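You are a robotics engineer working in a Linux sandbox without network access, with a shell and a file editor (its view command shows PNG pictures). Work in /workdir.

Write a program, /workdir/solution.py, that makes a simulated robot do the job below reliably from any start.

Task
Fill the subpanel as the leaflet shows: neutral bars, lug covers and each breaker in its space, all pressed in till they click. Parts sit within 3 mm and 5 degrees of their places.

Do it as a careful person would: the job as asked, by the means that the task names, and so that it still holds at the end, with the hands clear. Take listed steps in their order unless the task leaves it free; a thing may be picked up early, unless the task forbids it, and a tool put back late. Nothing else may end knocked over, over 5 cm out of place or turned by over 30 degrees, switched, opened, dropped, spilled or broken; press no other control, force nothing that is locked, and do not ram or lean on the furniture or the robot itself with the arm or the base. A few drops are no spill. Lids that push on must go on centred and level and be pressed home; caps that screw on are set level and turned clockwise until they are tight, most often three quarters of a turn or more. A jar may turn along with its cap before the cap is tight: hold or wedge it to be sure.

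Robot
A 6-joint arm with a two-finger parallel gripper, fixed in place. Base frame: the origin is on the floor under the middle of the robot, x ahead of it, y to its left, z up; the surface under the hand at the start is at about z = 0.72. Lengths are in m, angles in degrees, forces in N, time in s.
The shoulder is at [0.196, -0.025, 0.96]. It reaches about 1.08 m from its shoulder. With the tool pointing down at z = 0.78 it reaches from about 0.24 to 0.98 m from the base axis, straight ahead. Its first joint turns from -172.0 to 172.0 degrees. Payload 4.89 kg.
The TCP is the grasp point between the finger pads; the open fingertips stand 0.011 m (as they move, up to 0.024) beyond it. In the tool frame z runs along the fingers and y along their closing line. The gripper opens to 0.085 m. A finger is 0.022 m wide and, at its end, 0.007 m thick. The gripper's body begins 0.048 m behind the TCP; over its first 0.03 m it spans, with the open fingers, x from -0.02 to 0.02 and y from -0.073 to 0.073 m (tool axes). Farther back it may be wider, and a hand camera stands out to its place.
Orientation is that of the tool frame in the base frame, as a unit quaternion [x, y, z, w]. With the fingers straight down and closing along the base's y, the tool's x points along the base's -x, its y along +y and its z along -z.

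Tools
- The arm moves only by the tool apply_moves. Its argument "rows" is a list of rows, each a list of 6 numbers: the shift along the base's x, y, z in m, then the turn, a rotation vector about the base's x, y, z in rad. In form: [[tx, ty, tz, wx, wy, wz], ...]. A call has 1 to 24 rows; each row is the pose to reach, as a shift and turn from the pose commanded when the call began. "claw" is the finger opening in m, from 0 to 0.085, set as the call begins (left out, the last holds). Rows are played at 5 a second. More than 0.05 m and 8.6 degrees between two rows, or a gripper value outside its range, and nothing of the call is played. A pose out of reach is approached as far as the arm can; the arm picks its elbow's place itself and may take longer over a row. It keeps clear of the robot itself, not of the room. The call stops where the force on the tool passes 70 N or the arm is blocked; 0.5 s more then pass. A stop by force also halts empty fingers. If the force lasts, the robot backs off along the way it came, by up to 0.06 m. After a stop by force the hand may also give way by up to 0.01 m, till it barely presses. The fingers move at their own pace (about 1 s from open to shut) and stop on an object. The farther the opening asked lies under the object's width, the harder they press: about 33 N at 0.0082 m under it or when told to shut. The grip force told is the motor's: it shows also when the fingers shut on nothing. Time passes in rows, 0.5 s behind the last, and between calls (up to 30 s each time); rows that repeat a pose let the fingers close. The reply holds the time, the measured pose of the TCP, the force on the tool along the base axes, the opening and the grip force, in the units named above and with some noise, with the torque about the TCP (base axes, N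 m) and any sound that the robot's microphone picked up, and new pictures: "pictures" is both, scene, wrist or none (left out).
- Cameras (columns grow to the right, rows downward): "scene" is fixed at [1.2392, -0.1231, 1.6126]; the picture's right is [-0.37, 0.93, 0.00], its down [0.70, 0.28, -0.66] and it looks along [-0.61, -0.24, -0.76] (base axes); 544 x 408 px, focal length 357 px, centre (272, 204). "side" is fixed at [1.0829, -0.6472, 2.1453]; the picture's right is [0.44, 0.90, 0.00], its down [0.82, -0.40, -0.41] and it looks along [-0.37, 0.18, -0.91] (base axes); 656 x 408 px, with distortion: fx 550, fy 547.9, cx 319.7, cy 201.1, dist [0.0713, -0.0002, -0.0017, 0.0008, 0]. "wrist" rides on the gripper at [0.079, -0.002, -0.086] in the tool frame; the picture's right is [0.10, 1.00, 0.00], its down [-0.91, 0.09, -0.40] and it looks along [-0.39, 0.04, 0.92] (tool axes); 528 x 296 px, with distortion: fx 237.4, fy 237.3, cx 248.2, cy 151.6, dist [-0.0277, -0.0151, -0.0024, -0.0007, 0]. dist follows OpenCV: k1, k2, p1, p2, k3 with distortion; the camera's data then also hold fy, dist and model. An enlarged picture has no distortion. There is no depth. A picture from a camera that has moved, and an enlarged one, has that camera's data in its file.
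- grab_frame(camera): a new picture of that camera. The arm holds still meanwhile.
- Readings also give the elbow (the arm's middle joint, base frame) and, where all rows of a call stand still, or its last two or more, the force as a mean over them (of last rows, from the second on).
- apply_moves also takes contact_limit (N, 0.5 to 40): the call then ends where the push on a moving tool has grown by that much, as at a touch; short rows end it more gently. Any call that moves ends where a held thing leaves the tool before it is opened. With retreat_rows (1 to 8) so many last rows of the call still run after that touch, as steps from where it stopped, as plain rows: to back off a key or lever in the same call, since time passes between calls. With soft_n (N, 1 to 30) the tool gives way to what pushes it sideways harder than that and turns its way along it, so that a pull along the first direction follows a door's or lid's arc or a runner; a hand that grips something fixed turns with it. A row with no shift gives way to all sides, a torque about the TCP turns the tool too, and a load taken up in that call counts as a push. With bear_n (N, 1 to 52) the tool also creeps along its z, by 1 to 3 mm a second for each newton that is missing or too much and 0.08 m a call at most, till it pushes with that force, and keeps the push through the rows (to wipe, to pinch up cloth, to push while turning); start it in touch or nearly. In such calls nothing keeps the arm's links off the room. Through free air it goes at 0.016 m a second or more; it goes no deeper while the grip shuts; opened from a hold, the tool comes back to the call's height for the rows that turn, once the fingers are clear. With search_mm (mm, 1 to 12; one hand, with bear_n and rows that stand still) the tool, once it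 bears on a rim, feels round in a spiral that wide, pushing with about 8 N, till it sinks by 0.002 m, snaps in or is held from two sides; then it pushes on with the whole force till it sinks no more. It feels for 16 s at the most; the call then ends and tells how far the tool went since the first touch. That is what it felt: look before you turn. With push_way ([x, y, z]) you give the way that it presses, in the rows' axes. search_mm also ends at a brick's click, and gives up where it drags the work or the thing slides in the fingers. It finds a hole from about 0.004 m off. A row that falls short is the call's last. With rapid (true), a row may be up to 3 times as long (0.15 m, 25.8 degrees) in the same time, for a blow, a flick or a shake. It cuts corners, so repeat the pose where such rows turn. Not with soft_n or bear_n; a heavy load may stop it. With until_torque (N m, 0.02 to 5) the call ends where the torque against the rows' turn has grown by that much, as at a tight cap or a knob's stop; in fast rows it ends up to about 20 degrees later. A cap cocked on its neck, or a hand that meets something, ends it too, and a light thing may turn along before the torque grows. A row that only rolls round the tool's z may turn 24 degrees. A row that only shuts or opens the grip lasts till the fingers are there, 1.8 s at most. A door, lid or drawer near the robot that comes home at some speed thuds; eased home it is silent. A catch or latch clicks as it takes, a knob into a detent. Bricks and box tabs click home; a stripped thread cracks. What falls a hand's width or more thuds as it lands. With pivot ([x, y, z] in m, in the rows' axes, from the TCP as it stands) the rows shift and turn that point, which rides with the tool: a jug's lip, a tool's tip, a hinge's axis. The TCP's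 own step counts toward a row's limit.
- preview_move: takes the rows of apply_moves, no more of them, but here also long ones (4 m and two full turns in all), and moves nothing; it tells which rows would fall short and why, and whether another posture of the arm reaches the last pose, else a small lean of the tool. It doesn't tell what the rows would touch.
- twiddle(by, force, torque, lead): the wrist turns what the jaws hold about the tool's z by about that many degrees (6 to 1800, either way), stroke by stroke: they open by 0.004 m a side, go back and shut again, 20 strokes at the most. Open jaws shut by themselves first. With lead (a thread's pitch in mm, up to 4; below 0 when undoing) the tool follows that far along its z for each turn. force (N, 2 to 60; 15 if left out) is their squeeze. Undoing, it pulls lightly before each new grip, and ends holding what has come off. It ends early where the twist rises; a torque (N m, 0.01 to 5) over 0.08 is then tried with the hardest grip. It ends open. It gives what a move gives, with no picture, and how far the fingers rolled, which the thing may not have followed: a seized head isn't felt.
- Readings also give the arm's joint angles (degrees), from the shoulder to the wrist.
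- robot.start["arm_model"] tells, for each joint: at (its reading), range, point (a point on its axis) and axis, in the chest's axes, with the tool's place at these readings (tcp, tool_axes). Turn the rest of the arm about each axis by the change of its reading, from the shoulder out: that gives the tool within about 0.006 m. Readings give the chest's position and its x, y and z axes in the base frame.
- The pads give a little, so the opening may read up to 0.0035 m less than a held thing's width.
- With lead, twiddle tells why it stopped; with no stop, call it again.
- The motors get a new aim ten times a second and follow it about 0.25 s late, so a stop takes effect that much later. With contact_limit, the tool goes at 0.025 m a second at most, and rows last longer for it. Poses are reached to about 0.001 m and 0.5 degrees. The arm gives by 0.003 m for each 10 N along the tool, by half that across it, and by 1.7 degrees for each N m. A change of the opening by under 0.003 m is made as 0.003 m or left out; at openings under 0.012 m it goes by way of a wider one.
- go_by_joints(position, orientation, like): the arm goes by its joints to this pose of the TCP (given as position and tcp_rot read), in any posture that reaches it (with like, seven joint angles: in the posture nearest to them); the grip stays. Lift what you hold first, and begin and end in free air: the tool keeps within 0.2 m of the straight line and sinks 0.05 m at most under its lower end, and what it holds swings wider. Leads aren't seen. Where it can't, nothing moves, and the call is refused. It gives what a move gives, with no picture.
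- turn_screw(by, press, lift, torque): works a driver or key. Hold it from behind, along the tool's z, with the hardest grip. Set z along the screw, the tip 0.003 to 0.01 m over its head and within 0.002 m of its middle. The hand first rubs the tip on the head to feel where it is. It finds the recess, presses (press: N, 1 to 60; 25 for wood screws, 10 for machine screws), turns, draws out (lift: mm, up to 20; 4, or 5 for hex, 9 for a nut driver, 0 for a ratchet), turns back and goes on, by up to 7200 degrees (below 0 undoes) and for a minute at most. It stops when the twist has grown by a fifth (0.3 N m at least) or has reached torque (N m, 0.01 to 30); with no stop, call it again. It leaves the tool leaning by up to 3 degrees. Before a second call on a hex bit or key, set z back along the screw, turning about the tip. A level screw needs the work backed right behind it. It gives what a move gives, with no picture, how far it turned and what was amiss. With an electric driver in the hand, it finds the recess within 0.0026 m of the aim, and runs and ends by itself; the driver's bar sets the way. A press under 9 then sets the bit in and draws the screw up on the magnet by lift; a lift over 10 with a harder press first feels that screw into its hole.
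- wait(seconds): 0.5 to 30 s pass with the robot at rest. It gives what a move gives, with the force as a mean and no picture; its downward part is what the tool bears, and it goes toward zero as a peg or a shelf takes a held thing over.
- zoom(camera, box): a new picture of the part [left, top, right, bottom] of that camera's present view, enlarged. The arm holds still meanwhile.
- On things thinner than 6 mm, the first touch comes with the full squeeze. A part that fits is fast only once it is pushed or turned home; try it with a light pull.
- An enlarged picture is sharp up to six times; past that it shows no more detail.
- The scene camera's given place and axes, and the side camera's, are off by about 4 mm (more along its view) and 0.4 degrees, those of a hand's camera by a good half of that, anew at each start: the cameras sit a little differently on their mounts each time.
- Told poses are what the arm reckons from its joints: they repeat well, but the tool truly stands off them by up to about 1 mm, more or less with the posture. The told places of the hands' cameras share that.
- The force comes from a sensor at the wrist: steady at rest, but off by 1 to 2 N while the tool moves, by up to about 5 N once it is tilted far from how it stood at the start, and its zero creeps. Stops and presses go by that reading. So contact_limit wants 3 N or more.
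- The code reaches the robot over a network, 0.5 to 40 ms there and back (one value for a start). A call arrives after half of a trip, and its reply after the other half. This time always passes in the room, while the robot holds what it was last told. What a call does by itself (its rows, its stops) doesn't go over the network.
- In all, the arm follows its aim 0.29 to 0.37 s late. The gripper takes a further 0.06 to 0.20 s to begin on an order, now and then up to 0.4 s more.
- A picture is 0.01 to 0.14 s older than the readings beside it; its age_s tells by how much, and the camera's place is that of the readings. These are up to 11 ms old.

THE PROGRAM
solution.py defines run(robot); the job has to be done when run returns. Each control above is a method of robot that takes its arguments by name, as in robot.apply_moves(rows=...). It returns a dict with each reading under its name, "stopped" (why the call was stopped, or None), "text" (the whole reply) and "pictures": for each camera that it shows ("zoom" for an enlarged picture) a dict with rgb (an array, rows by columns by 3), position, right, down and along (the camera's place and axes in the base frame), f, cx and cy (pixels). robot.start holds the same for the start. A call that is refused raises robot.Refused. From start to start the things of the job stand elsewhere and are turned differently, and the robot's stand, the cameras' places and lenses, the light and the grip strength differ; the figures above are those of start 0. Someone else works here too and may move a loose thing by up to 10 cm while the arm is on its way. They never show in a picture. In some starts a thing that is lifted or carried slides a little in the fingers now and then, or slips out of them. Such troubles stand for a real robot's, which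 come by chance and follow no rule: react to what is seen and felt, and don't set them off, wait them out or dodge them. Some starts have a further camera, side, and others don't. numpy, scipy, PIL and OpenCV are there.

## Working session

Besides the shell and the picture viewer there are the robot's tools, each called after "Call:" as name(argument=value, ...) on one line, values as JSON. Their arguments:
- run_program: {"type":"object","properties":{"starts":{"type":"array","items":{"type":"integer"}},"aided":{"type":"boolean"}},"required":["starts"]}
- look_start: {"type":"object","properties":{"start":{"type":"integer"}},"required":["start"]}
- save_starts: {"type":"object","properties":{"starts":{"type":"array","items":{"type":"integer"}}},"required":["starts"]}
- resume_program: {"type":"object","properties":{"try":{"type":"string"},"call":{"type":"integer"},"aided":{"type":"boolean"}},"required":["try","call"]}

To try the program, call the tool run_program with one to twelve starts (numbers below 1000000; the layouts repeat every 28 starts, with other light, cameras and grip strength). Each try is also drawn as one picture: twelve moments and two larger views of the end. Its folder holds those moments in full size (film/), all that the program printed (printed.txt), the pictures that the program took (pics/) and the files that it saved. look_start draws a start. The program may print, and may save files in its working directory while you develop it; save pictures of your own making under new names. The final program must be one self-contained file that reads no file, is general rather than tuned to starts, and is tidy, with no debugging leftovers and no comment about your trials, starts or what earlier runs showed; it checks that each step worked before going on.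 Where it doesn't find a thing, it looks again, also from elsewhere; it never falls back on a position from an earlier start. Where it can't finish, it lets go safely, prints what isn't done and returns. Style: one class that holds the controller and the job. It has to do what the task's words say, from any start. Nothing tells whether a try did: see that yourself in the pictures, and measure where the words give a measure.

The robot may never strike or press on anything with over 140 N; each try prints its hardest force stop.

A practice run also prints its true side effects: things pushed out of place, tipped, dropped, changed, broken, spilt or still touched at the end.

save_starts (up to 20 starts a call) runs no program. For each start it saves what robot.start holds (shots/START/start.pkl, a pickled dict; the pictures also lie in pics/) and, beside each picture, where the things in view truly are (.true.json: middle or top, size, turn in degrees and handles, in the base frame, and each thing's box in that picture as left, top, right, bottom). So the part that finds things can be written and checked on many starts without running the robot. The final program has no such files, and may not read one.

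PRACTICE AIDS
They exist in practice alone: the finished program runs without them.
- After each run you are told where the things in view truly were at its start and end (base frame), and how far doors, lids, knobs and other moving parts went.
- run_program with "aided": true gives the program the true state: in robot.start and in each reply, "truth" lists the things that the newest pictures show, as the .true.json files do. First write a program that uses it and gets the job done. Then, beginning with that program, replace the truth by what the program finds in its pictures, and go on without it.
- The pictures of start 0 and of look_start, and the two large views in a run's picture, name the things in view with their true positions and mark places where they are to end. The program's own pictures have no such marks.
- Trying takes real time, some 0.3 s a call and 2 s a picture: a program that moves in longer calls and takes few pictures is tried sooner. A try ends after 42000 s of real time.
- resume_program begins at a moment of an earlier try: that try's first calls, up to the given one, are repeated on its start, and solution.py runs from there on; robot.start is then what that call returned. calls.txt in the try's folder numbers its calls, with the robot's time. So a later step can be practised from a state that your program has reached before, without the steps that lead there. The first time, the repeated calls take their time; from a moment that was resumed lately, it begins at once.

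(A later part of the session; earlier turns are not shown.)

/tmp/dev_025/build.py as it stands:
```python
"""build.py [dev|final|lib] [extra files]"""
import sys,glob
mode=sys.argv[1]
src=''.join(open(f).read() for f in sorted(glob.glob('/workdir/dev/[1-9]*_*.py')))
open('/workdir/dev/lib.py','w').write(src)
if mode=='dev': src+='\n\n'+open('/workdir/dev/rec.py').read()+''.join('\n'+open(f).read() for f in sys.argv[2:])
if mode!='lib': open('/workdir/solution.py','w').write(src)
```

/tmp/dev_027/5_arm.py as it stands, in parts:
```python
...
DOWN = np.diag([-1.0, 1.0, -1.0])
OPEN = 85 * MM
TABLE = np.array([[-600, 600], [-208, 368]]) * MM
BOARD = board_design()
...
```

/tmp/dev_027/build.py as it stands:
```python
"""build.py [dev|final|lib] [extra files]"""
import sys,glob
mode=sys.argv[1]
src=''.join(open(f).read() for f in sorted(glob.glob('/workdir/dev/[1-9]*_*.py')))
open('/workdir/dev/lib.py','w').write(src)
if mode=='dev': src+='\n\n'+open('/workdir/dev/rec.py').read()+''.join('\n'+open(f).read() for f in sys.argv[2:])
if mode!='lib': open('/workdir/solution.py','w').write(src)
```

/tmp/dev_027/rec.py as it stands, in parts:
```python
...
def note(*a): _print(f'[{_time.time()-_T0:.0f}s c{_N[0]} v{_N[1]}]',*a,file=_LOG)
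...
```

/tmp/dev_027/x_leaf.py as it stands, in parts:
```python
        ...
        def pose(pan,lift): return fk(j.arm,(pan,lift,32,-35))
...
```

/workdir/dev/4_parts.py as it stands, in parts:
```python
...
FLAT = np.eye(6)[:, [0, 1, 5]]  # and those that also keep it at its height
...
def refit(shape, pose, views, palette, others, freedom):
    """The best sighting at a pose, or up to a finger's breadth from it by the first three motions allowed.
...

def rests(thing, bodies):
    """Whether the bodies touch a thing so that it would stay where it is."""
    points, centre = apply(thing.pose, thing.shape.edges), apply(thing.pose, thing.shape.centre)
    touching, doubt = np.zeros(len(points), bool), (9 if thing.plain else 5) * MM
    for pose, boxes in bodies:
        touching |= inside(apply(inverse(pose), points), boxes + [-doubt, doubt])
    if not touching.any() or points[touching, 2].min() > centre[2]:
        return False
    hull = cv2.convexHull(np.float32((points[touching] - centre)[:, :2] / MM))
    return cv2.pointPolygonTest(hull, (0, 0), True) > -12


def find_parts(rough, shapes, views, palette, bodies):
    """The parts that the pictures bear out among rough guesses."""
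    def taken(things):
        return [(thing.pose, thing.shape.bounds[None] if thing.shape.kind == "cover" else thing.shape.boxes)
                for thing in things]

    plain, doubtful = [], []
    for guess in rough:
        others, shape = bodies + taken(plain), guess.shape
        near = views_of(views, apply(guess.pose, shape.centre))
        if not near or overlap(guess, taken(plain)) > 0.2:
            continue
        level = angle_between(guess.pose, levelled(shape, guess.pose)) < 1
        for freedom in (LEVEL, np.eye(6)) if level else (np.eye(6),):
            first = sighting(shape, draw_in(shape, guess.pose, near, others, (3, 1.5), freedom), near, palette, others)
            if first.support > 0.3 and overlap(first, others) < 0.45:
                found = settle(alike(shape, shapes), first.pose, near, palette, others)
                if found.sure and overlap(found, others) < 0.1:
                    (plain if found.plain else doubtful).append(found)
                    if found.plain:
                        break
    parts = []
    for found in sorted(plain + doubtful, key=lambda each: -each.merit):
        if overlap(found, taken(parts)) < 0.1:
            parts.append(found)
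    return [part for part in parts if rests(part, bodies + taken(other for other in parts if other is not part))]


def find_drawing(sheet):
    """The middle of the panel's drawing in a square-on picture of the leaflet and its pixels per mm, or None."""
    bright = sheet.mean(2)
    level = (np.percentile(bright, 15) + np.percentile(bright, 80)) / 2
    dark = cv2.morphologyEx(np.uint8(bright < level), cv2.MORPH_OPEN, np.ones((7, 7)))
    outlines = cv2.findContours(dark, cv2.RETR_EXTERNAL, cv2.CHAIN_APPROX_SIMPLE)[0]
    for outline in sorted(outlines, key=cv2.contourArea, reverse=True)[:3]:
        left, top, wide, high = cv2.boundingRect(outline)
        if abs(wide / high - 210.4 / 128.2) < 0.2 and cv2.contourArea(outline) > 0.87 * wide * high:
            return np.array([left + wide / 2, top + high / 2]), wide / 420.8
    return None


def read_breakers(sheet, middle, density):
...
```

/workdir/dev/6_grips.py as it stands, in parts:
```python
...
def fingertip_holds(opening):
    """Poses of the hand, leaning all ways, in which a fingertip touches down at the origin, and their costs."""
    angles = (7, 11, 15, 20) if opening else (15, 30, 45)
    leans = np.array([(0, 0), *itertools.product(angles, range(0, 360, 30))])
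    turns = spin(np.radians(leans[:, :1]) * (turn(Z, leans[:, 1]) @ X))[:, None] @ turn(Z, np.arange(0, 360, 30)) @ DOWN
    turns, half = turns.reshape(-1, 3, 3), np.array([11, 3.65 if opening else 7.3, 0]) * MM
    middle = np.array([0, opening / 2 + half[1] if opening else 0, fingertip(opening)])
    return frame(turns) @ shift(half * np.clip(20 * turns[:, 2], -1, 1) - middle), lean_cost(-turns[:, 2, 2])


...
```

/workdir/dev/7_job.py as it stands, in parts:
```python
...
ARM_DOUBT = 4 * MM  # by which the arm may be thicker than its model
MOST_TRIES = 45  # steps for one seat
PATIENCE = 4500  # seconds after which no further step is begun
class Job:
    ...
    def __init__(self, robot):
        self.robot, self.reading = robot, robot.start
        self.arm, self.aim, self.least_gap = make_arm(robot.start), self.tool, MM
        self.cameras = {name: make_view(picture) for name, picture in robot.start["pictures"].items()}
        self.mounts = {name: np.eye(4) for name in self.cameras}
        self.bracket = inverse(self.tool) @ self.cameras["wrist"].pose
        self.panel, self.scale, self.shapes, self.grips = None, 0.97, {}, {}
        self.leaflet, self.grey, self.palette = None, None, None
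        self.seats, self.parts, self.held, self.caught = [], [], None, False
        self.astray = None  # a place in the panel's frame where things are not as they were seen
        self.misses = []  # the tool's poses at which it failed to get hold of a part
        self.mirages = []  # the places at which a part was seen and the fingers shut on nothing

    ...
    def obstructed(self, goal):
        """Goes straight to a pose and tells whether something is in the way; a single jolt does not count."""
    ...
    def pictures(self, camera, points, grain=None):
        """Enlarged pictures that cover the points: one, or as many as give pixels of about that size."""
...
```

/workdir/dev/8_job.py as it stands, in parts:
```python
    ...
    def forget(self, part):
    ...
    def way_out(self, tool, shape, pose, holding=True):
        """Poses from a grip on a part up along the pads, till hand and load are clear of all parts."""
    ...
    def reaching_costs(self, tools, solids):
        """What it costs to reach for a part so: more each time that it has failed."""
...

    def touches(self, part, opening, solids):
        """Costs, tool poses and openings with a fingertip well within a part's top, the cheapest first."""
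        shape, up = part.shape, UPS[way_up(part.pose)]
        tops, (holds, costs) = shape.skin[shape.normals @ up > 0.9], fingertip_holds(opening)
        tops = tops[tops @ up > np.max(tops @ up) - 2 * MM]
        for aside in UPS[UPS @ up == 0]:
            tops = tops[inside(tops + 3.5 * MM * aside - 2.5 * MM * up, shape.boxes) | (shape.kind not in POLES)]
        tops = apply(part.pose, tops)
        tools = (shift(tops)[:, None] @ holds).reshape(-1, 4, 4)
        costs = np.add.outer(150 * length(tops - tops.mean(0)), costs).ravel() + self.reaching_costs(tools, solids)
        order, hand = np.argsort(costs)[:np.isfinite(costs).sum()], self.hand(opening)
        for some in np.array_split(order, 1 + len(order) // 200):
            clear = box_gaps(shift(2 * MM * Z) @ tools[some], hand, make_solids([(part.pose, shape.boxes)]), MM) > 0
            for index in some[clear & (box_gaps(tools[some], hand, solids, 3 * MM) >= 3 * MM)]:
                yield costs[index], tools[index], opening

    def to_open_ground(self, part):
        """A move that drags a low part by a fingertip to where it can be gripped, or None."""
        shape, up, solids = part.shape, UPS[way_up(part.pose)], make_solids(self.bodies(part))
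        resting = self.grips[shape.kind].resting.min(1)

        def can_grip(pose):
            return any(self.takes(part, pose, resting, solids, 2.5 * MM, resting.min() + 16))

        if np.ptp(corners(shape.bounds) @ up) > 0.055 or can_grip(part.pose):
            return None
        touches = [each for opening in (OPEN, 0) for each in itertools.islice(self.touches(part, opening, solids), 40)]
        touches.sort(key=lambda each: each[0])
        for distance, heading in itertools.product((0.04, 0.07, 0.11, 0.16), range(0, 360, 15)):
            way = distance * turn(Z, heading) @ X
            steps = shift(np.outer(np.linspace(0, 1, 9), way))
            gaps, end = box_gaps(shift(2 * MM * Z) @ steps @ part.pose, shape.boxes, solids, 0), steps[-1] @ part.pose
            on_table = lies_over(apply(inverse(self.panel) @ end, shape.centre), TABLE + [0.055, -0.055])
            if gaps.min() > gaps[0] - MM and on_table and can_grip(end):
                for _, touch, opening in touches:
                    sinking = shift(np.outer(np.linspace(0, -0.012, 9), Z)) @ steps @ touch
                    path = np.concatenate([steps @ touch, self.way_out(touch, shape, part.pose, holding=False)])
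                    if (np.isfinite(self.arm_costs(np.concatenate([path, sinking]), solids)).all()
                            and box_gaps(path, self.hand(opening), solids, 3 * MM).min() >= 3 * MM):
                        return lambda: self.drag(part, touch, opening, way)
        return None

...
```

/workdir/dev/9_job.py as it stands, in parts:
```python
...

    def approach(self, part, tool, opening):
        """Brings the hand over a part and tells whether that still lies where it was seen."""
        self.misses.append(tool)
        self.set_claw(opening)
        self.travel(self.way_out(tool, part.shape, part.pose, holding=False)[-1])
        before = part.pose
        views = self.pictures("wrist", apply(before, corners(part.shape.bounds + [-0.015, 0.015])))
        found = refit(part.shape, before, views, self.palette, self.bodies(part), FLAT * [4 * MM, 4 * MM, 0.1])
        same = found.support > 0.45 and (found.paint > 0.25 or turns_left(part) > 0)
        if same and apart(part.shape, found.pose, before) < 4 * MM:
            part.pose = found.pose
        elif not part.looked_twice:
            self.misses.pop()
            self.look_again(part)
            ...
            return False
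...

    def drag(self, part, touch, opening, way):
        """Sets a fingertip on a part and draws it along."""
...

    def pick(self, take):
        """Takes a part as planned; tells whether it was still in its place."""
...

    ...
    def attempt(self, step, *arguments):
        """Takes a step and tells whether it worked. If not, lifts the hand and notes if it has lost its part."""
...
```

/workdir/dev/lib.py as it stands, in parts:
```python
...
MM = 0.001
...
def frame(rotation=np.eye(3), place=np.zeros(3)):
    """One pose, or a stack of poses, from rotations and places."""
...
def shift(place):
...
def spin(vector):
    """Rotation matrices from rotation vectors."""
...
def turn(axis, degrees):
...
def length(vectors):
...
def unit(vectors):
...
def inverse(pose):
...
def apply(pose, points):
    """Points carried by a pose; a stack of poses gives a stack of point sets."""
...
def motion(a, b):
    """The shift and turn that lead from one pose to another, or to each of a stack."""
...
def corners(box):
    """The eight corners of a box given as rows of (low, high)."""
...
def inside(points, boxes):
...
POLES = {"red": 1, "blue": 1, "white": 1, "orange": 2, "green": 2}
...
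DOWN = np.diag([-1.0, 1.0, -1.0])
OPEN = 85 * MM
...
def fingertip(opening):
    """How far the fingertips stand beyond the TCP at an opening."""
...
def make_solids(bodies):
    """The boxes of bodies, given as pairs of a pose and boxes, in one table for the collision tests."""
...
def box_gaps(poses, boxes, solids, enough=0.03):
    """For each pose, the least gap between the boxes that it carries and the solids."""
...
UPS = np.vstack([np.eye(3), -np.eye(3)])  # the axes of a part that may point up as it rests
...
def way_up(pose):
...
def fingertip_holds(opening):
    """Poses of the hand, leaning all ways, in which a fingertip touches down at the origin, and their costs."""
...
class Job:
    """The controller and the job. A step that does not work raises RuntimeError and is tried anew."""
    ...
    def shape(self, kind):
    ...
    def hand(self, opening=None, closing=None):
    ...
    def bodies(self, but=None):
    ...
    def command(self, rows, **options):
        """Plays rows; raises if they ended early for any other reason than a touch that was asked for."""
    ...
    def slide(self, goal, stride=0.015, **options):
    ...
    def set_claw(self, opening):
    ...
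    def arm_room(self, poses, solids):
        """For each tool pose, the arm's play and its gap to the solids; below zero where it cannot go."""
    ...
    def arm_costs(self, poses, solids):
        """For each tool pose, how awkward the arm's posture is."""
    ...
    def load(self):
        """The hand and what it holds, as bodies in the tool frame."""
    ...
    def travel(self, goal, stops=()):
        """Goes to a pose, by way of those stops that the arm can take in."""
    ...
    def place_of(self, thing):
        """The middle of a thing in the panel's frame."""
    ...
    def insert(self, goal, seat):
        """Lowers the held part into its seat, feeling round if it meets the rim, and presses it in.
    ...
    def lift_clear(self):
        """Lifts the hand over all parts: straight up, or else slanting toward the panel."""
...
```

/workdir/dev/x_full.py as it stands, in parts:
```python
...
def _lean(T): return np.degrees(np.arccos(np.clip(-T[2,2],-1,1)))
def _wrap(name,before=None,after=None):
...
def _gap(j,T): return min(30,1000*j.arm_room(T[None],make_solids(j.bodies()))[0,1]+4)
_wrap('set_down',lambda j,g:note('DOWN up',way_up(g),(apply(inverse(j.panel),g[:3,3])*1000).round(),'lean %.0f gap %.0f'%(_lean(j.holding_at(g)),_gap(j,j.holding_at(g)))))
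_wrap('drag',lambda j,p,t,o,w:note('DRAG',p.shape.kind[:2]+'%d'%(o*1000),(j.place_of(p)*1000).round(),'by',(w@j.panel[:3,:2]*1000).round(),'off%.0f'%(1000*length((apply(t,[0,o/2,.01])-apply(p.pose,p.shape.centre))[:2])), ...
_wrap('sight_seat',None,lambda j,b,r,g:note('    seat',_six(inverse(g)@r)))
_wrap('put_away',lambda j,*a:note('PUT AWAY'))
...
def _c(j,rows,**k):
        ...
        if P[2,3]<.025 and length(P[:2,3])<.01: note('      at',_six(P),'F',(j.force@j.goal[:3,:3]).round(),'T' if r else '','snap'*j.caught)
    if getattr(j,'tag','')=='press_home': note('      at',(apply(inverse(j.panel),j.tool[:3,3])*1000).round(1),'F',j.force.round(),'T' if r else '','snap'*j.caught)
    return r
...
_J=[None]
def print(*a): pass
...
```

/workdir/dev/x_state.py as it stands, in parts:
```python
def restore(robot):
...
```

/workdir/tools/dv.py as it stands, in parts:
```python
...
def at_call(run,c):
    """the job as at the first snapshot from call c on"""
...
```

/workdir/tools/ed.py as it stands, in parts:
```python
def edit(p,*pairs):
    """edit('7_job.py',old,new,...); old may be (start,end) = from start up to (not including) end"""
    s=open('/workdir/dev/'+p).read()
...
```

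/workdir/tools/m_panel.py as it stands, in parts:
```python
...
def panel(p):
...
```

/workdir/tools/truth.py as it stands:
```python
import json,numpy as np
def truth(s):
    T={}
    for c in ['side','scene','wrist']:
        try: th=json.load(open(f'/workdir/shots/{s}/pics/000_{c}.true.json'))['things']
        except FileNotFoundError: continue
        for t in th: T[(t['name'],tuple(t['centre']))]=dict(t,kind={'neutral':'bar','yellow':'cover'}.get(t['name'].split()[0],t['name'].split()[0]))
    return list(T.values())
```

View /workdir/view/a.png

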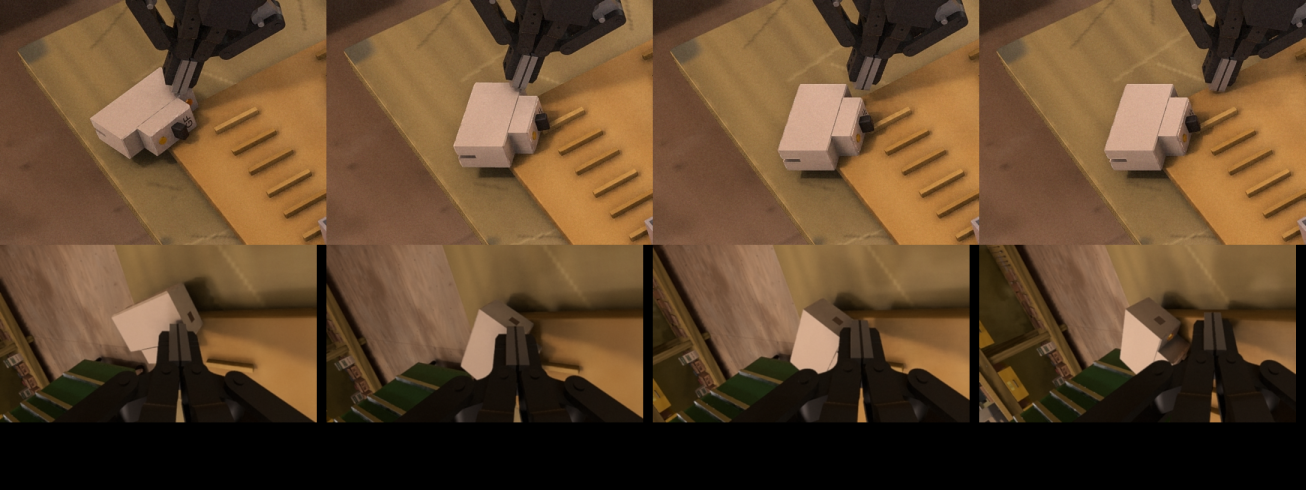

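```bash
cd /workdir && cat > tools/t_far.py <<'E'
import sys; sys.path.insert(0,'/workdir/tools')
from dv import *
for run,c,kind in (('028_start1013',487,'white'),('025_start89',508,'white'),('025_start81',478,'white'),('023_start58',541,'white'),('023_start78',309,'cover')):
    j=at_call(run,c); j.misses=[]; j.mirages=[]; p=min([p for p in j.parts if p.shape.kind==kind],key=lambda p:j.place_of(p)[0]); solids=make_solids(j.bodies(p)); G=j.grips[kind]
    T=p.pose@G.holds; room=j.arm_room(T,solids); lean=np.degrees(np.arccos(np.clip(-T[:,2,2],-1,1))); ok=(lean<80)&(abs(T[:,2,1])<.72)&(room[:,0]>0)
    rad=unit((apply(p.pose,p.shape.centre)-j.arm.origin)*[1,1,0])
    print(run,(j.place_of(p)*1000).round(),'radial in part',rad@p.pose[:3,:3],'base',(apply(inverse(j.panel),j.arm.origin)*1000).round())
    for w in np.unique(G.widths.round(4)):
        I=[i for i in np.argsort(-room[:,1]) if ok[i] and abs(G.widths[i]-w)<1e-4]
        I=[i for i in I if box_gaps(T[i:i+1],j.hand(w+.006,w),solids).min()>.001]
        if I: i=I[0]; print('   w%.0f best gap %.0f lean %.0f rest %.1f'%(w*1000,room[i,1]*1000+4,lean[i],G.resting[i].min()),'n',len(I))
    for ln in (0,15,30,45,60,75):
        t=frame(spin(np.radians(ln)*np.cross(rad,Z))@DOWN,apply(p.pose,p.shape.centre))[None]; print('   L%d:'%ln,(j.arm_room(t,solids)[0]*1000+[0,4]).round(),end='')
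    print()
E
python3 tools/t_far.py
```

```text
028_start1013 [-420. -159.   12.] radial in part [-0.    0.72 -0.69] base [ 16. 604. 222.]
   w40 best gap 5 lean 30 rest 24.8 n 234
   w42 best gap -8 lean 30 rest 22.8 n 109
   w72 best gap -16 lean 30 rest 23.7 n 596
   L0: [ 82. -41.]   L15: [117. -19.]   L30: [ 86. -12.]   L45: [-33. -23.]   L60: [-141. -137.]   L75: [-233. -229.]
025_start89 [-420. -159.   12.] radial in part [-0.    0.72 -0.7 ] base [ 16. 603. 222.]
   w40 best gap 6 lean 30 rest 24.8 n 240
   w42 best gap -8 lean 30 rest 22.8 n 116
   w72 best gap -16 lean 30 rest 23.7 n 624
   L0: [ 82. -41.]   L15: [118. -19.]   L30: [ 86. -12.]   L45: [-33. -22.]   L60: [-142. -138.]   L75: [-233. -229.]
025_start81 [-424. -134.   12.] radial in part [ 0.    0.84 -0.54] base [-49. 722. 226.]
   w40 best gap -44 lean 45 rest 29.4 n 42
   w74 best gap -60 lean 30 rest 21.1 n 136
   L0: [-60. -56.]   L15: [ 72. -45.]   L30: [ 91. -21.]   L45: [  5. -31.]   L60: [-101.  -97.]   L75: [-189. -185.]
023_start58 [-451. -141.   13.] radial in part [ 0.   -0.52  0.85] base [ 40. 684. 225.]
   w41 best gap -36 lean 30 rest 28.8 n 110
   w44 best gap -38 lean 30 rest 24.0 n 18
   w76 best gap -12 lean 30 rest 25.6 n 388
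   L0: [-60. -56.]   L15: [ 44. -52.]   L30: [ 73. -33.]   L45: [ 26. -36.]   L60: [-80. -76.]   L75: [-167. -163.]
023_start78 [-432.  -92.   12.] radial in part [0.99 0.15 0.  ] base [  6. 632. 219.]
   w27 best gap 7 lean 15 rest 23.6 n 218
   L0: [111.  -9.]   L15: [139.  15.]   L30: [67. 20.]   L45: [-53. -49.]   L60: [-162. -158.]   L75: [-256. -252.]
```

```bash
cd /workdir && cat > dev/x_drag2.py <<'E'
def run(robot):
    j=_J[0]=restore(robot); j.tag='x'; A=j.panel[:3,:3]; solids=make_solids(j.bodies())
    q=apply(j.panel,[-.405,.06,0])
    for name,o,R in (('shut flat',0,np.eye(3)),('shut side',0,turn(Y,30)),('shut back',0,turn(X,30)),('open inner',OPEN,turn(X,7)),('open inner',OPEN,turn(X,-7)),('open side',OPEN,turn(Y,20)@turn(X,-3))):
        Rs=turn(Z,np.arange(0,360,15))@DOWN@R; half=np.array([11,3.65 if o else 7.3,0])*MM; mid=np.array([0,o/2+half[1] if o else 0,fingertip(o)])
        T=shift(q)@frame(Rs)@shift(half*np.clip(20*Rs[:,2],-1,1)-mid)
        c=j.arm_costs(T,solids)+1000*(box_gaps(shift(3*MM*Z)@T,j.hand(o),solids)<.001)
        if o: c-=5*(Rs[:,:,1]@A[:,0])
        t=T[c.argmin()]; note(name,'y up %.2f'%t[2,1],'cost',c.min())
        if c.min()>500: continue
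        j.set_claw(o); j.travel(shift(.11*Z)@t); j.slide(shift(.008*Z)@t); j.slide(j.aim); f0=j.force
        j.slide(shift(-.006*Z)@t,MM,contact_limit=3)
        for N in (5,12):
            j.command(np.zeros((6,6)),bear_n=N,push_way=[0,0,-1]); out=[]
            for k in range(3):
                j.slide(shift(8*MM*A[:,1])@j.aim,2*MM,bear_n=N,push_way=[0,0,-1]); F=(j.force-f0)@A; out.append('%.1f/%.1f=%.2f'%(length(F[:2]),F[2],length(F[:2])/F[2]))
            note('  N',N,out)
        j.lift_clear()
E
python3 dev/build.py dev dev/x_full.py dev/x_state.py dev/x_drag2.py; python3 -c "
import pickle;S=pickle.load(open('/workdir/shots/5/start.pkl','rb'));print(S['arm_model']['range'])"
```

```text
[[-170.0, 170.0], [-95.0, 112.0], [0.0, 0.0], [2.0, 164.0], [-66.0, 273.0], [-170.0, 170.0], [-175.0, 175.0]]
```

Call:
resume_program(try="028_start1013", call=487, aided=true)

```text
start 1013: the program ran to its end; ended at 1057 s after 85 calls; force stops 0; side effects: none; picture: runs/030_start1013/film.png
truly, at the start (base frame, m): neutral bar middle [0.239, -0.563, 0.743], turned 112.0 degrees; neutral bar middle [0.62, -0.137, 0.746], turned -11.0 degrees; yellow lug cover middle [0.201, -0.645, 0.749], turned 10.0 degrees; yellow lug cover middle [0.702, 0.007, 0.741], turned 98.0 degrees; orange double breaker middle [0.681, -0.208, 0.77], turned -131.0 degrees; red breaker middle [0.414, -0.673, 0.77], turned -131.0 degrees; red breaker middle [0.243, -0.707, 0.77], turned 49.0 degrees; white breaker middle [0.346, -0.83, 0.75], turned -108.0 degrees; blue breaker middle [0.376, -0.716, 0.77], turned -131.0 degrees; blue breaker middle [0.726, -0.157, 0.77], turned -131.0 degrees; red breaker middle [0.79, -0.245, 0.77], turned -131.0 degrees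; blue breaker middle [0.752, -0.288, 0.77], turned -131.0 degrees; white breaker middle [0.603, -0.021, 0.745], turned 139.0 degrees; red breaker middle [0.763, -0.114, 0.77], turned 50.0 degrees; blue breaker middle [0.281, -0.664, 0.77], turned 49.0 degrees; green double breaker middle [0.326, -0.612, 0.77], turned -131.0 degrees
truly, at the end (base frame, m): neutral bar middle [0.625, -0.404, 0.788], turned 49.0 degrees; neutral bar middle [0.512, -0.532, 0.788], turned -132.0 degrees; yellow lug cover middle [0.352, -0.455, 0.787], turned 49.0 degrees; yellow lug cover middle [0.399, -0.401, 0.787], turned 49.0 degrees; orange double breaker middle [0.407, -0.519, 0.791], turned 49.0 degrees; red breaker middle [0.431, -0.492, 0.792], turned 49.0 degrees; red breaker middle [0.447, -0.474, 0.791], turned 49.0 degrees; white breaker middle [0.345, -0.83, 0.75], turned -108.0 degrees; blue breaker middle [0.479, -0.437, 0.792], turned 49.0 degrees; blue breaker middle [0.527, -0.383, 0.791], turned 49.0 degrees; red breaker middle [0.511, -0.401, 0.791], turned 49.0 degrees; blue breaker middle [0.495, -0.419, 0.791], turned 49.0 degrees; white breaker middle [0.463, -0.456, 0.792], turned 49.0 degrees; red breaker middle [0.763, -0.114, 0.77], turned 50.0 degrees; blue breaker middle [0.28, -0.664, 0.77], turned 49.0 degrees; green double breaker middle [0.325, -0.612, 0.77], turned -131.0 degrees
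```

```bash
cd /workdir && cat runs/030_start1013/log.txt | cut -c1-200
```

```text
[7s c0 v0] shut flat y up 0.00 cost 0.1678657687607253
[39s c9 v0]   N 5 ['2.1/3.3=0.63', '2.4/6.2=0.38', '2.3/4.3=0.53']
[58s c13 v0]   N 12 ['3.7/9.8=0.38', '4.7/12.4=0.38', '4.6/10.4=0.44']
[62s c14 v0] shut side y up 0.00 cost 0.1385816426327112
[91s c23 v0]   N 5 ['1.4/2.4=0.60', '1.6/1.6=1.03', '2.0/3.6=0.55']
[111s c27 v0]   N 12 ['3.8/9.2=0.42', '4.0/10.7=0.38', '3.0/8.8=0.35']
[114s c28 v0] shut back y up -0.50 cost 0.4958298810525855
[143s c37 v0]   N 5 ['1.2/3.0=0.39', '1.0/2.4=0.40', '1.5/1.8=0.83']
[162s c41 v0]   N 12 ['4.9/10.9=0.45', '3.9/9.6=0.40', '3.4/9.0=0.38']
[166s c42 v0] open inner y up -0.12 cost -4.660979294218055
[195s c52 v0]   N 5 ['2.6/4.2=0.63', '2.8/4.2=0.68', '2.5/3.8=0.66']
[212s c56 v0]   N 12 ['7.1/11.2=0.63', '7.9/11.5=0.69', '7.2/11.1=0.65']
[215s c57 v0] open inner y up 0.12 cost -4.822309538431565
[240s c66 v0]   N 5 ['1.4/3.9=0.35', '1.4/4.9=0.28', '1.9/4.1=0.46']
[257s c70 v0]   N 12 ['3.8/10.3=0.37', '6.4/12.0=0.53', '5.7/10.0=0.57']
[260s c71 v0] open side y up 0.05 cost -4.071694101639918
[283s c80 v0]   N 5 ['1.9/3.8=0.49', '2.0/5.1=0.39', '1.4/3.9=0.37']
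[298s c84 v0]   N 12 ['3.5/10.4=0.33', '3.4/9.8=0.35', '3.1/10.8=0.28']
```

```bash
cd /workdir && python3 - <<'E'
import sys; sys.path.insert(0,'tools')
from ed import edit
edit('4_parts.py',('def rests(thing, bodies):','def find_parts'),'''def footing(thing, bodies, doubt, spots):
    """For spots of a thing, how far they lie within the area on which it rests, seen from above."""
    points = apply(thing.pose, thing.shape.edges)
    touching = np.any([inside(apply(inverse(pose), points), boxes + [-doubt, doubt]) for pose, boxes in bodies], 0)
    if not touching.any() or points[touching, 2].min() > spots[:, 2].max():
        return np.full(len(spots), -np.inf)
    hull = cv2.convexHull(np.float32(points[touching, :2] / MM))
    return MM * np.array([cv2.pointPolygonTest(hull, spot, True) for spot in (spots[:, :2] / MM).tolist()])


def rests(thing, bodies):
    """Whether the bodies touch a thing so that it would stay where it is."""
    centre = apply(thing.pose, thing.shape.centre)
    return footing(thing, bodies, (9 if thing.plain else 5) * MM, centre[None])[0] > -12 * MM


''')
edit('8_job.py',('    def touches(self, part, opening, solids):','    def to_open_ground'),'''    def touches(self, part, opening, solids):
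        """The ways to set a fingertip well within a part's top, the cheapest first: those that cannot tip it."""
        shape, up = part.shape, UPS[way_up(part.pose)]
        spots, (holds, costs) = shape.skin[shape.normals @ up > 0.9], fingertip_holds(opening)
        spots = spots[spots @ up > np.max(spots @ up) - 2 * MM]
        for aside in UPS[UPS @ up == 0]:
            spots = spots[inside(spots + 3.5 * MM * aside - 2.5 * MM * up, shape.boxes) | (shape.kind not in POLES)]
        tops = apply(part.pose, spots)
        tipping = np.clip(8 * MM - footing(part, self.bodies(part), 3 * MM, tops), 0, 20 * MM)
        tools = (shift(tops)[:, None] @ holds).reshape(-1, 4, 4)
        costs = np.add.outer(150 * length(tops - tops.mean(0)) + 800 * tipping, costs).ravel()
        costs += self.reaching_costs(tools, solids)
        order, hand = np.argsort(costs)[:np.isfinite(costs).sum()], self.hand(opening)
        for some in np.array_split(order, 1 + len(order) // 200):
            clear = box_gaps(shift(2 * MM * Z) @ tools[some], hand, make_solids([(part.pose, shape.boxes)]), MM) > 0
            for index in some[clear & (box_gaps(tools[some], hand, solids, 3 * MM) >= 3 * MM)]:
                yield Record(cost=costs[index], tool=tools[index], opening=opening, spot=spots[index // len(holds)])

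''','''        touches.sort(key=lambda each: each[0])
''','''        touches.sort(key=lambda touch: touch.cost)
''',('                for _, touch, opening in touches:','        return None\n\n    def onward'),'''                for touch in touches:
                    sinking = shift(np.outer(np.linspace(0, -0.012, 9), Z)) @ steps @ touch.tool
                    path = np.vstack([steps @ touch.tool, self.way_out(touch.tool, shape, part.pose, holding=False)])
                    if (np.isfinite(self.arm_costs(np.vstack([path, sinking]), solids)).all()
                            and box_gaps(path, self.hand(touch.opening), solids, 3 * MM).min() >= 3 * MM):
                        return lambda: self.drag(part, touch, way)
''')
edit('9_job.py',('    def drag(self, part, touch, opening, way):','    def pick('),'''    def drag(self, part, touch, way):
        """Sets a fingertip on a part and draws it along in short strokes, for as long as the part follows."""
        hold = inverse(part.pose) @ touch.tool
        if not self.approach(part, touch.tool, touch.opening):
            return
        above, below = (shift(rise * MM * Z) @ part.pose @ hold for rise in (6, -8))
        if self.obstructed(above) or not self.slide(below, MM, contact_limit=3.5):
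            raise RuntimeError("the fingertip did not meet the part where it should")
        tip, strokes = apply(inverse(self.tool) @ part.pose, touch.spot), round(length(way) / STROKE)
        for _ in range(strokes):
            self.slide(shift(way / strokes) @ self.aim, 1.5 * MM, bear_n=6, push_way=[0, 0, -1])
            drawn = shift(apply(self.tool, tip) - apply(part.pose, touch.spot)) @ part.pose
            found = self.look_at(part, drawn, np.diag([4 * MM] * 3 + [0.05, 0.05, 0.15])[:, [0, 1, 5, 2, 3, 4]])
            part.pose = found.pose
            if found.support < 0.35 or length((apply(self.tool, tip) - apply(part.pose, touch.spot))[:2]) > STROKE:
                break
        self.lift_clear()
        self.forget(part)
        self.astray = self.place_of(part)

''','''    def approach(self, part, tool, opening):''','''    def look_at(self, part, pose, freedom):
        """The sighting of a part near a pose, from where the hand is."""
        views = self.pictures("wrist", apply(pose, corners(part.shape.bounds + [-0.015, 0.015])))
        return refit(part.shape, pose, views, self.palette, self.bodies(part), freedom)

    def approach(self, part, tool, opening):''','''        views = self.pictures("wrist", apply(before, corners(part.shape.bounds + [-0.015, 0.015])))
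        found = refit(part.shape, before, views, self.palette, self.bodies(part), FLAT * [4 * MM, 4 * MM, 0.1])
''','''        found = self.look_at(part, before, FLAT * [4 * MM, 4 * MM, 0.1])
''')
edit('7_job.py','MOST_TRIES = 45','STROKE = 3.5 * MM  # by which a part is dragged between two looks\nMOST_TRIES = 45')
edit('x_full.py',("_wrap('drag'","_wrap('sight_seat'"),'''_wrap('drag',lambda j,p,t,w:note('DRAG',p.shape.kind[:2]+'%d'%(t.opening*1000),(j.place_of(p)*1000).round(),'by',(w@j.panel[:3,:2]*1000).round(),'spot',(t.spot*1000).round(),'foot %.0f'%(1000*footing(p,j.bodies(p),.003,apply(p.pose,t.spot)[None])[0]),'lean %.0f gap %.0f'%(_lean(t.tool),_gap(j,t.tool))),lambda j,b,r,p,t,w:note('   dragged to',(j.place_of(p)*1000).round()))
''',"    if getattr(j,'tag','')=='press_home':","    if getattr(j,'tag','')=='press_home' or 'bear_n' in k:")
E
cat > dev/x_drag2.py <<'E'
def run(robot):
    j=_J[0]=restore(robot); j.tag='x'; seat=next(s for s in j.seats if not s.clicked)
    for k in range(9):
        j.attempt(j.advance,seat)
        if 'PICK' in open('log.txt').read() or 'thud' in open('log.txt').read(): break
E
python3 dev/build.py dev dev/x_full.py dev/x_state.py dev/x_drag2.py
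```

```text
(no output)
```

Call:
resume_program(try="028_start1013", call=487, aided=true)

```text
start 1013: the program ran to its end; ended at 1123 s after 129 calls; force stops 0; side effects: none; picture: runs/031_start1013/film.png
truly, at the start (base frame, m): neutral bar middle [0.239, -0.563, 0.743], turned 112.0 degrees; neutral bar middle [0.62, -0.137, 0.746], turned -11.0 degrees; yellow lug cover middle [0.201, -0.645, 0.749], turned 10.0 degrees; yellow lug cover middle [0.702, 0.007, 0.741], turned 98.0 degrees; orange double breaker middle [0.681, -0.208, 0.77], turned -131.0 degrees; red breaker middle [0.414, -0.673, 0.77], turned -131.0 degrees; red breaker middle [0.243, -0.707, 0.77], turned 49.0 degrees; white breaker middle [0.346, -0.83, 0.75], turned -108.0 degrees; blue breaker middle [0.376, -0.716, 0.77], turned -131.0 degrees; blue breaker middle [0.726, -0.157, 0.77], turned -131.0 degrees; red breaker middle [0.79, -0.245, 0.77], turned -131.0 degrees; blue breaker middle [0.752, -0.288, 0.77], turned -131.0 degrees; white breaker middle [0.603, -0.021, 0.745], turned 139.0 degrees; red breaker middle [0.763, -0.114, 0.77], turned 50.0 degrees; blue breaker middle [0.281, -0.664, 0.77], turned 49.0 degrees; green double breaker middle [0.326, -0.612, 0.77], turned -131.0 degrees
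truly, at the end (base frame, m): neutral bar middle [0.625, -0.404, 0.788], turned 49.0 degrees; neutral bar middle [0.512, -0.532, 0.788], turned -132.0 degrees; yellow lug cover middle [0.353, -0.455, 0.787], turned 49.0 degrees; yellow lug cover middle [0.4, -0.401, 0.787], turned 49.0 degrees; orange double breaker middle [0.408, -0.519, 0.791], turned 49.0 degrees; red breaker middle [0.431, -0.492, 0.792], turned 49.0 degrees; red breaker middle [0.447, -0.474, 0.791], turned 49.0 degrees; white breaker middle [0.346, -0.83, 0.75], turned -100.0 degrees; blue breaker middle [0.48, -0.438, 0.792], turned 49.0 degrees; blue breaker middle [0.527, -0.383, 0.791], turned 49.0 degrees; red breaker middle [0.511, -0.401, 0.791], turned 49.0 degrees; blue breaker middle [0.495, -0.419, 0.791], turned 49.0 degrees; white breaker middle [0.463, -0.456, 0.792], turned 49.0 degrees; red breaker middle [0.763, -0.114, 0.77], turned 50.0 degrees; blue breaker middle [0.281, -0.664, 0.77], turned 49.0 degrees; green double breaker middle [0.326, -0.612, 0.77], turned -131.0 degrees
```

```bash
cd /workdir && python3 tools/lg.py 031_start1013 0 999 | cut -c1-130 | head -70
```

```text
0/0 DRAG wh0 [-420 -159 12] by [4 70] spot [12 -28 31] foot -1 lean 30 gap 12
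4/1 fit approach white sup 0.76 p0.88 n156 (-0.0 -0.1 -0.3|0.1 0.0 -0.0) w0.0 true [0.5 0.7 1.6]
7/1 at [-426.2 -123.9 46.7] F [3 -2 5] snap
8/2 fit drag white sup 0.80 p0.93 n102 (1.7 1.4 0.8|0.3 0.9 0.1) w0.0 true [-2.3 1.6 -0.1]
9/2 at [-426.3 -120.9 46.4] F [3 -2 5] snap
10/3 fit drag white sup 0.79 p0.96 n101 (2.0 3.9 -0.6|0.0 -0.1 0.1) w0.0 true [-2.1 2 0.3]
11/3 dragged to [-419 -157 13]
31/14 inspect 4 parts of 4 wh^0@-42,-15
31/14 search 4 parts of 4 wh^0@-42,-15
31/14 DRAG wh0 [-420 -159 12] by [4 70] spot [12 -28 31] foot -1 lean 30 gap 12
34/15 fit approach white sup 0.73 p0.97 n193 (-0.0 -0.4 -0.1|-0.1 -0.0 0.0) w0.0 true [0.2 1 1.4]
37/15 at [-421.8 -129.4 48.9] F [2 -3 5] snap
38/16 fit drag white sup 0.68 p0.86 n94 (0.1 1.3 -0.3|1.5 -0.1 -0.2) w0.0 true [0.1 1.7 -0.2]
39/16 at [-421.2 -125.4 49 ] F [2 -3 5] snap
40/17 fit drag white sup 0.71 p0.92 n92 (0.5 4.6 -2.7|0.1 0.6 0.1) w0.0 true [-0.6 2.1 -0.3]
41/17 dragged to [-420 -157 13]
61/28 inspect 4 parts of 4 wh^0@-42,-15
61/28 search 4 parts of 4 wh^0@-42,-15
61/28 DRAG wh0 [-420 -159 12] by [4 70] spot [12 -28 31] foot -1 lean 30 gap 12
65/29 fit approach white sup 0.70 p0.97 n183 (-0.0 0.3 0.2|0.5 -0.0 0.0) w0.0 true [0.5 0.3 1.1]
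68/29 at [-421.3 -129.9 49.1] F [3 -2 6] snap
69/30 fit drag white sup 0.68 p0.95 n147 (-0.4 2.4 -1.1|-0.1 0.1 0.2) w0.0 true [-0.2 0.4 1.2]
70/30 at [-421.6 -126.3 48.9] F [2 -2 5] snap
71/31 fit drag white sup 0.66 p0.95 n161 (0.2 6.0 -2.4|0.1 1.2 -0.2) w0.0 true [0.5 -0.1 0.6]
72/31 dragged to [-421 -159 12]
91/42 inspect 4 parts of 4 wh^0@-42,-15
91/42 search 4 parts of 4 wh^0@-42,-15
91/42 DRAG wh0 [-420 -159 12] by [4 70] spot [12 -28 31] foot -1 lean 30 gap 12
95/43 fit approach white sup 0.59 p0.96 n226 (0.0 0.1 0.1|0.6 0.0 -0.0) w0.0 true [0.5 0.5 1.3]
98/43 at [-425.9 -123.9 46.8] F [2 -2 6] snap
99/44 fit drag white sup 0.63 p0.96 n179 (0.5 3.0 -1.4|0.7 0.7 0.3) w0.0 true [-1.2 0.5 1.1]
100/44 dragged to [-420 -159 12]
119/55 inspect 4 parts of 4 wh^0@-42,-15
119/55 search 4 parts of 4 wh^0@-42,-15
119/55 DRAG wh0 [-420 -159 11] by [4 70] spot [12 -28 31] foot -1 lean 30 gap 12
122/56 fit approach white sup 0.75 p0.97 n151 (0.0 0.0 -0.4|0.3 -0.0 0.0) w0.0 true [0.7 0.6 1.7]
125/56 at [-425.8 -124.3 46.5] F [2 -2 5] snap
126/57 fit drag white sup 0.78 p0.96 n105 (1.5 1.2 0.5|0.3 0.7 0.1) w0.0 true [-1.8 1.8 -0.1]
127/57 at [-425.9 -121.2 46.4] F [3 -2 6] snap
128/58 fit drag white sup 0.80 p0.96 n101 (2.2 3.9 -0.8|-0.2 0.1 0.1) w0.0 true [-2.3 1.3 -0.3]
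129/58 dragged to [-419 -157 13]
```

```bash
cd /workdir && cp dev/x_drag2.py dev/x_steps.py && cat > dev/x_drag2.py <<'E'
def run(robot):
    j=_J[0]=restore(robot); j.tag='x'; A=j.panel[:3,:3]; solids=make_solids(j.bodies()); Job.command=_cmd
    q=apply(j.panel,[-.405,.085,0])
    for o,ax,ay in ((OPEN,7,0),(OPEN,2,0),(OPEN,15,0),(OPEN,30,0),(OPEN,7,25),(OPEN,0,0),(OPEN,-3,0),(OPEN,-7,0),(OPEN,-5,20),(0,7,0),(0,-7,0),(0,15,0),(0,0,0),(0,7,25),(.02,15,0),(.02,30,0)):
        Rs=turn(Z,np.arange(0,360,15))@DOWN@turn(Y,ay)@turn(X,ax); half=np.array([11,3.65 if o else 7.3,0])*MM; mid=np.array([0,o/2+half[1] if o else 0,fingertip(o)])
        T=shift(q)@frame(Rs)@shift(half*np.clip(20*Rs[:,2],-1,1)-mid)
        c=j.arm_costs(T,solids)+1000*(box_gaps(shift(3*MM*Z)@T,j.hand(o),solids)<.001)-5*(Rs[:,:,1]@A[:,0])
        t=T[c.argmin()]
        if c.min()>500: continue
        j.set_claw(o)
        if length(motion(j.tool,t)[:3])>.1: j.travel(shift(.11*Z)@t)
        j.slide(shift(.03*Z)@t); j.slide(shift(.004*Z)@t); j.slide(j.aim); f0=j.force; out=[]
        j.command(np.zeros((10,6)),bear_n=12,push_way=[0,0,-1])
        for d in (A[:,1],A[:,1],-A[:,0],A[:,0]):
            T0=j.tool; j.slide(shift(10*MM*d)@j.aim,2*MM,bear_n=12,push_way=[0,0,-1]); F=(j.force-f0)@A; out.append('%s=%.2f'%(F.round(1),length(F[:2])/F[2]))
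        note(o,ax,ay,*out)
        j.slide(shift(.04*Z)@j.tool)
E
python3 dev/build.py dev dev/x_full.py dev/x_state.py dev/x_drag2.py
```

```text
(no output)
```

Call:
resume_program(try="028_start1013", call=487, aided=true)

```text
start 1013: the program crashed; ended at 1150 s after 152 calls; force stops 0; side effects: none; picture: runs/032_start1013/film.png
truly, at the start (base frame, m): neutral bar middle [0.239, -0.563, 0.743], turned 112.0 degrees; neutral bar middle [0.62, -0.137, 0.746], turned -11.0 degrees; yellow lug cover middle [0.201, -0.645, 0.749], turned 10.0 degrees; yellow lug cover middle [0.702, 0.007, 0.741], turned 98.0 degrees; orange double breaker middle [0.681, -0.208, 0.77], turned -131.0 degrees; red breaker middle [0.414, -0.673, 0.77], turned -131.0 degrees; red breaker middle [0.243, -0.707, 0.77], turned 49.0 degrees; white breaker middle [0.346, -0.83, 0.75], turned -108.0 degrees; blue breaker middle [0.376, -0.716, 0.77], turned -131.0 degrees; blue breaker middle [0.726, -0.157, 0.77], turned -131.0 degrees; red breaker middle [0.79, -0.245, 0.77], turned -131.0 degrees; blue breaker middle [0.752, -0.288, 0.77], turned -131.0 degrees; white breaker middle [0.603, -0.021, 0.745], turned 139.0 degrees; red breaker middle [0.763, -0.114, 0.77], turned 50.0 degrees; blue breaker middle [0.281, -0.664, 0.77], turned 49.0 degrees; green double breaker middle [0.326, -0.612, 0.77], turned -131.0 degrees
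truly, at the end (base frame, m): neutral bar middle [0.625, -0.404, 0.788], turned 49.0 degrees; neutral bar middle [0.512, -0.532, 0.788], turned -132.0 degrees; yellow lug cover middle [0.352, -0.455, 0.787], turned 49.0 degrees; yellow lug cover middle [0.399, -0.401, 0.787], turned 49.0 degrees; orange double breaker middle [0.407, -0.519, 0.791], turned 49.0 degrees; red breaker middle [0.431, -0.492, 0.792], turned 49.0 degrees; red breaker middle [0.447, -0.474, 0.791], turned 49.0 degrees; white breaker middle [0.345, -0.83, 0.75], turned -109.0 degrees; blue breaker middle [0.479, -0.437, 0.792], turned 49.0 degrees; blue breaker middle [0.527, -0.383, 0.791], turned 49.0 degrees; red breaker middle [0.511, -0.401, 0.791], turned 49.0 degrees; blue breaker middle [0.495, -0.419, 0.791], turned 49.0 degrees; white breaker middle [0.463, -0.456, 0.792], turned 49.0 degrees; red breaker middle [0.763, -0.114, 0.77], turned 49.0 degrees; blue breaker middle [0.28, -0.664, 0.77], turned 49.0 degrees; green double breaker middle [0.325, -0.612, 0.77], turned -131.0 degrees
Traceback (most recent call last):
  File "solution.py", line 2305, in run
    j.slide(shift(.04*Z)@j.tool)
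    ~~~~~~~^^^^^^^^^^^^^^^^^^^^^
  File "solution.py", line 1287, in slide
    return self.follow(between(self.aim, goal, stride), **options)
           ~~~~~~~~~~~^^^^^^^^^^^^^^^^^^^^^^^^^^^^^^^^^^^^^^^^^^^^
  File "solution.py", line 1281, in follow
    if self.command(np.vstack([rows, rows[-1]]), **options):
       ~~~~~~~~~~~~^^^^^^^^^^^^^^^^^^^^^^^^^^^^^^^^^^^^^^^^
  File "solution.py", line 1267, in command
    raise RuntimeError(stopped or "a pose was out of reach")
RuntimeError: stopped in row 4: the held thing left the tool; the commanded pose is now the measured one
```

```bash
cd /workdir && python3 tools/lg.py 032_start1013 0 999 | cut -c1-150 | head -40
```

```text
11/0 0.085 7 0 [3.5 -6.5 11.6]=0.63 [1.5 -5.9 9.5]=0.64 [5.7 -2.4 14.1]=0.44 [0.6 -5.3 7.7]=0.69
21/0 0.085 2 0 [2.6 -3.9 10.4]=0.45 [2.1 -6.5 12.6]=0.54 [5.6 -2.7 12.5]=0.49 [0.1 -2.2 9.5]=0.23
31/0 0.085 15 0 [3.4 -6.1 10.4]=0.67 [2.4 -6.4 10.5]=0.65 [8 -2.3 12.7]=0.65 [0.1 -3.3 7.9]=0.41
41/0 0.085 30 0 [2.2 -6 10.7]=0.60 [2.8 -7.3 12.8]=0.61 [5.4 -1 12.5]=0.44 [-3.8 0.7 10.1]=0.39
51/0 0.085 7 25 [2.6 -5 11 ]=0.51 [2.3 -6.8 10.4]=0.70 [5.9 -5.8 12.9]=0.64 [0.2 -1.8 8.6]=0.21
61/0 0.085 0 0 [1.8 -5.8 8.9]=0.68 [2 -7.3 11.8]=0.64 [5.6 -2.8 13.4]=0.47 [0.5 -5.1 9 ]=0.57
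71/0 0.085 -3 0 [1.1 -7.1 10.7]=0.68 [1 -6.6 11.4]=0.59 [3.9 -2.2 13.8]=0.33 [0.4 -1.9 9.8]=0.19
81/0 0.085 -7 0 [1.9 -4.1 8.5]=0.53 [-0.5 -8.3 10.4]=0.80 [4.1 -1.6 11.6]=0.38 [-1.2 -2.8 9.8]=0.31
91/0 0.085 -5 20 [2.2 -6.1 9.6]=0.67 [0.8 -6.8 11.6]=0.59 [4.1 -1.8 12.4]=0.36 [0.3 -1.2 9.2]=0.13
101/0 0 7 0 [0.1 -4.4 10.3]=0.43 [1 -4.9 11.6]=0.43 [5.1 -1.4 11.1]=0.47 [-2.9 -0.8 9.9]=0.30
111/0 0 -7 0 [1.3 -4.5 12.1]=0.39 [1.3 -3.2 12 ]=0.29 [3.6 0.3 11.1]=0.32 [-3.5 0.2 11.5]=0.30
121/0 0 15 0 [1.3 -5 11.4]=0.45 [-0.8 -5.8 11.1]=0.53 [4 -0.6 11.2]=0.36 [-4.4 -1 9.9]=0.46
131/0 0 0 0 [-0.2 -3.9 9.3]=0.42 [-0.5 -4.4 9.6]=0.46 [4.2 -0.6 10.4]=0.41 [-3.9 -1.2 11.3]=0.36
141/0 0 7 25 [-0 -4.3 11.9]=0.36 [0.4 -4.7 12.3]=0.39 [4.1 -0.7 9.9]=0.42 [-4.3 -0.4 9.9]=0.43
151/0 0.02 15 0 [3.3 -6.3 11.1]=0.64 [4 -4.3 7.7]=0.77 [4.7 -0.8 5.6]=0.85 [-7.4 2 11 ]=0.70
152/0 ! [row 4: SLIP] [-0.1 0.2 -1.5]
```

```bash
cd /workdir && python3 - <<'E'
import sys; sys.path.insert(0,'tools')
from ed import edit
edit('6_grips.py','angles = (7, 11, 15, 20) if opening else (15, 30, 45)','angles = (7, 11, 15, 20) if opening == OPEN else (15, 30, 45)')
edit('5_arm.py','OPEN = 85 * MM\n','OPEN, AJAR = 85 * MM, 6 * MM\n')
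edit('8_job.py','''        if np.ptp(corners(shape.bounds) @ up) > 0.055 or can_grip(part.pose):
            return None
        touches = [each for opening in (OPEN, 0) for each in itertools.islice(self.touches(part, opening, solids), 40)]
        touches.sort(key=lambda touch: touch.cost)
''','''        stuck = sum(length(place - self.place_of(part)) < 8 * MM for place in self.drags) > 2
        if (stuck and self.least_gap > MM) or np.ptp(corners(shape.bounds) @ up) > 0.055 or can_grip(part.pose):
            return None
        touches = sorted((touch for opening in (OPEN, AJAR)  # shut fingertips would slide on the part
                          for touch in itertools.islice(self.touches(part, opening, solids), 40)),
                         key=lambda touch: touch.cost)
''')
edit('7_job.py','''        self.mirages = []''','''        self.drags = []  # the places from which a part was to be dragged
        self.mirages = []''')
edit('9_job.py','''        above, below = (shift(rise''','''        self.drags.append(self.place_of(part))
        above, below = (shift(rise''')
E
python3 dev/build.py dev dev/x_full.py dev/x_state.py dev/x_steps.py
```

```text
(no output)
```

Call:
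resume_program(try="028_start1013", call=487, aided=true)

```text
start 1013: the program ran to its end; ended at 987 s after 67 calls; force stops 0; side effects: none; picture: runs/033_start1013/film.png
truly, at the start (base frame, m): neutral bar middle [0.239, -0.563, 0.743], turned 112.0 degrees; neutral bar middle [0.62, -0.137, 0.746], turned -11.0 degrees; yellow lug cover middle [0.201, -0.645, 0.749], turned 10.0 degrees; yellow lug cover middle [0.702, 0.007, 0.741], turned 98.0 degrees; orange double breaker middle [0.681, -0.208, 0.77], turned -131.0 degrees; red breaker middle [0.414, -0.673, 0.77], turned -131.0 degrees; red breaker middle [0.243, -0.707, 0.77], turned 49.0 degrees; white breaker middle [0.346, -0.83, 0.75], turned -108.0 degrees; blue breaker middle [0.376, -0.716, 0.77], turned -131.0 degrees; blue breaker middle [0.726, -0.157, 0.77], turned -131.0 degrees; red breaker middle [0.79, -0.245, 0.77], turned -131.0 degrees; blue breaker middle [0.752, -0.288, 0.77], turned -131.0 degrees; white breaker middle [0.603, -0.021, 0.745], turned 139.0 degrees; red breaker middle [0.763, -0.114, 0.77], turned 50.0 degrees; blue breaker middle [0.281, -0.664, 0.77], turned 49.0 degrees; green double breaker middle [0.326, -0.612, 0.77], turned -131.0 degrees
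truly, at the end (base frame, m): neutral bar middle [0.625, -0.404, 0.788], turned 49.0 degrees; neutral bar middle [0.512, -0.532, 0.788], turned -132.0 degrees; yellow lug cover middle [0.353, -0.455, 0.787], turned 49.0 degrees; yellow lug cover middle [0.4, -0.401, 0.787], turned 49.0 degrees; orange double breaker middle [0.407, -0.519, 0.791], turned 49.0 degrees; red breaker middle [0.431, -0.492, 0.792], turned 49.0 degrees; red breaker middle [0.447, -0.474, 0.791], turned 49.0 degrees; white breaker middle [0.067, -0.699, 0.756], turned -165.0 degrees; blue breaker middle [0.48, -0.438, 0.792], turned 49.0 degrees; blue breaker middle [0.527, -0.383, 0.791], turned 49.0 degrees; red breaker middle [0.511, -0.401, 0.791], turned 49.0 degrees; blue breaker middle [0.495, -0.419, 0.791], turned 49.0 degrees; white breaker middle [0.463, -0.456, 0.792], turned 49.0 degrees; red breaker middle [0.763, -0.114, 0.77], turned 50.0 degrees; blue breaker middle [0.281, -0.664, 0.77], turned 49.0 degrees; green double breaker middle [0.326, -0.612, 0.77], turned -131.0 degrees
```

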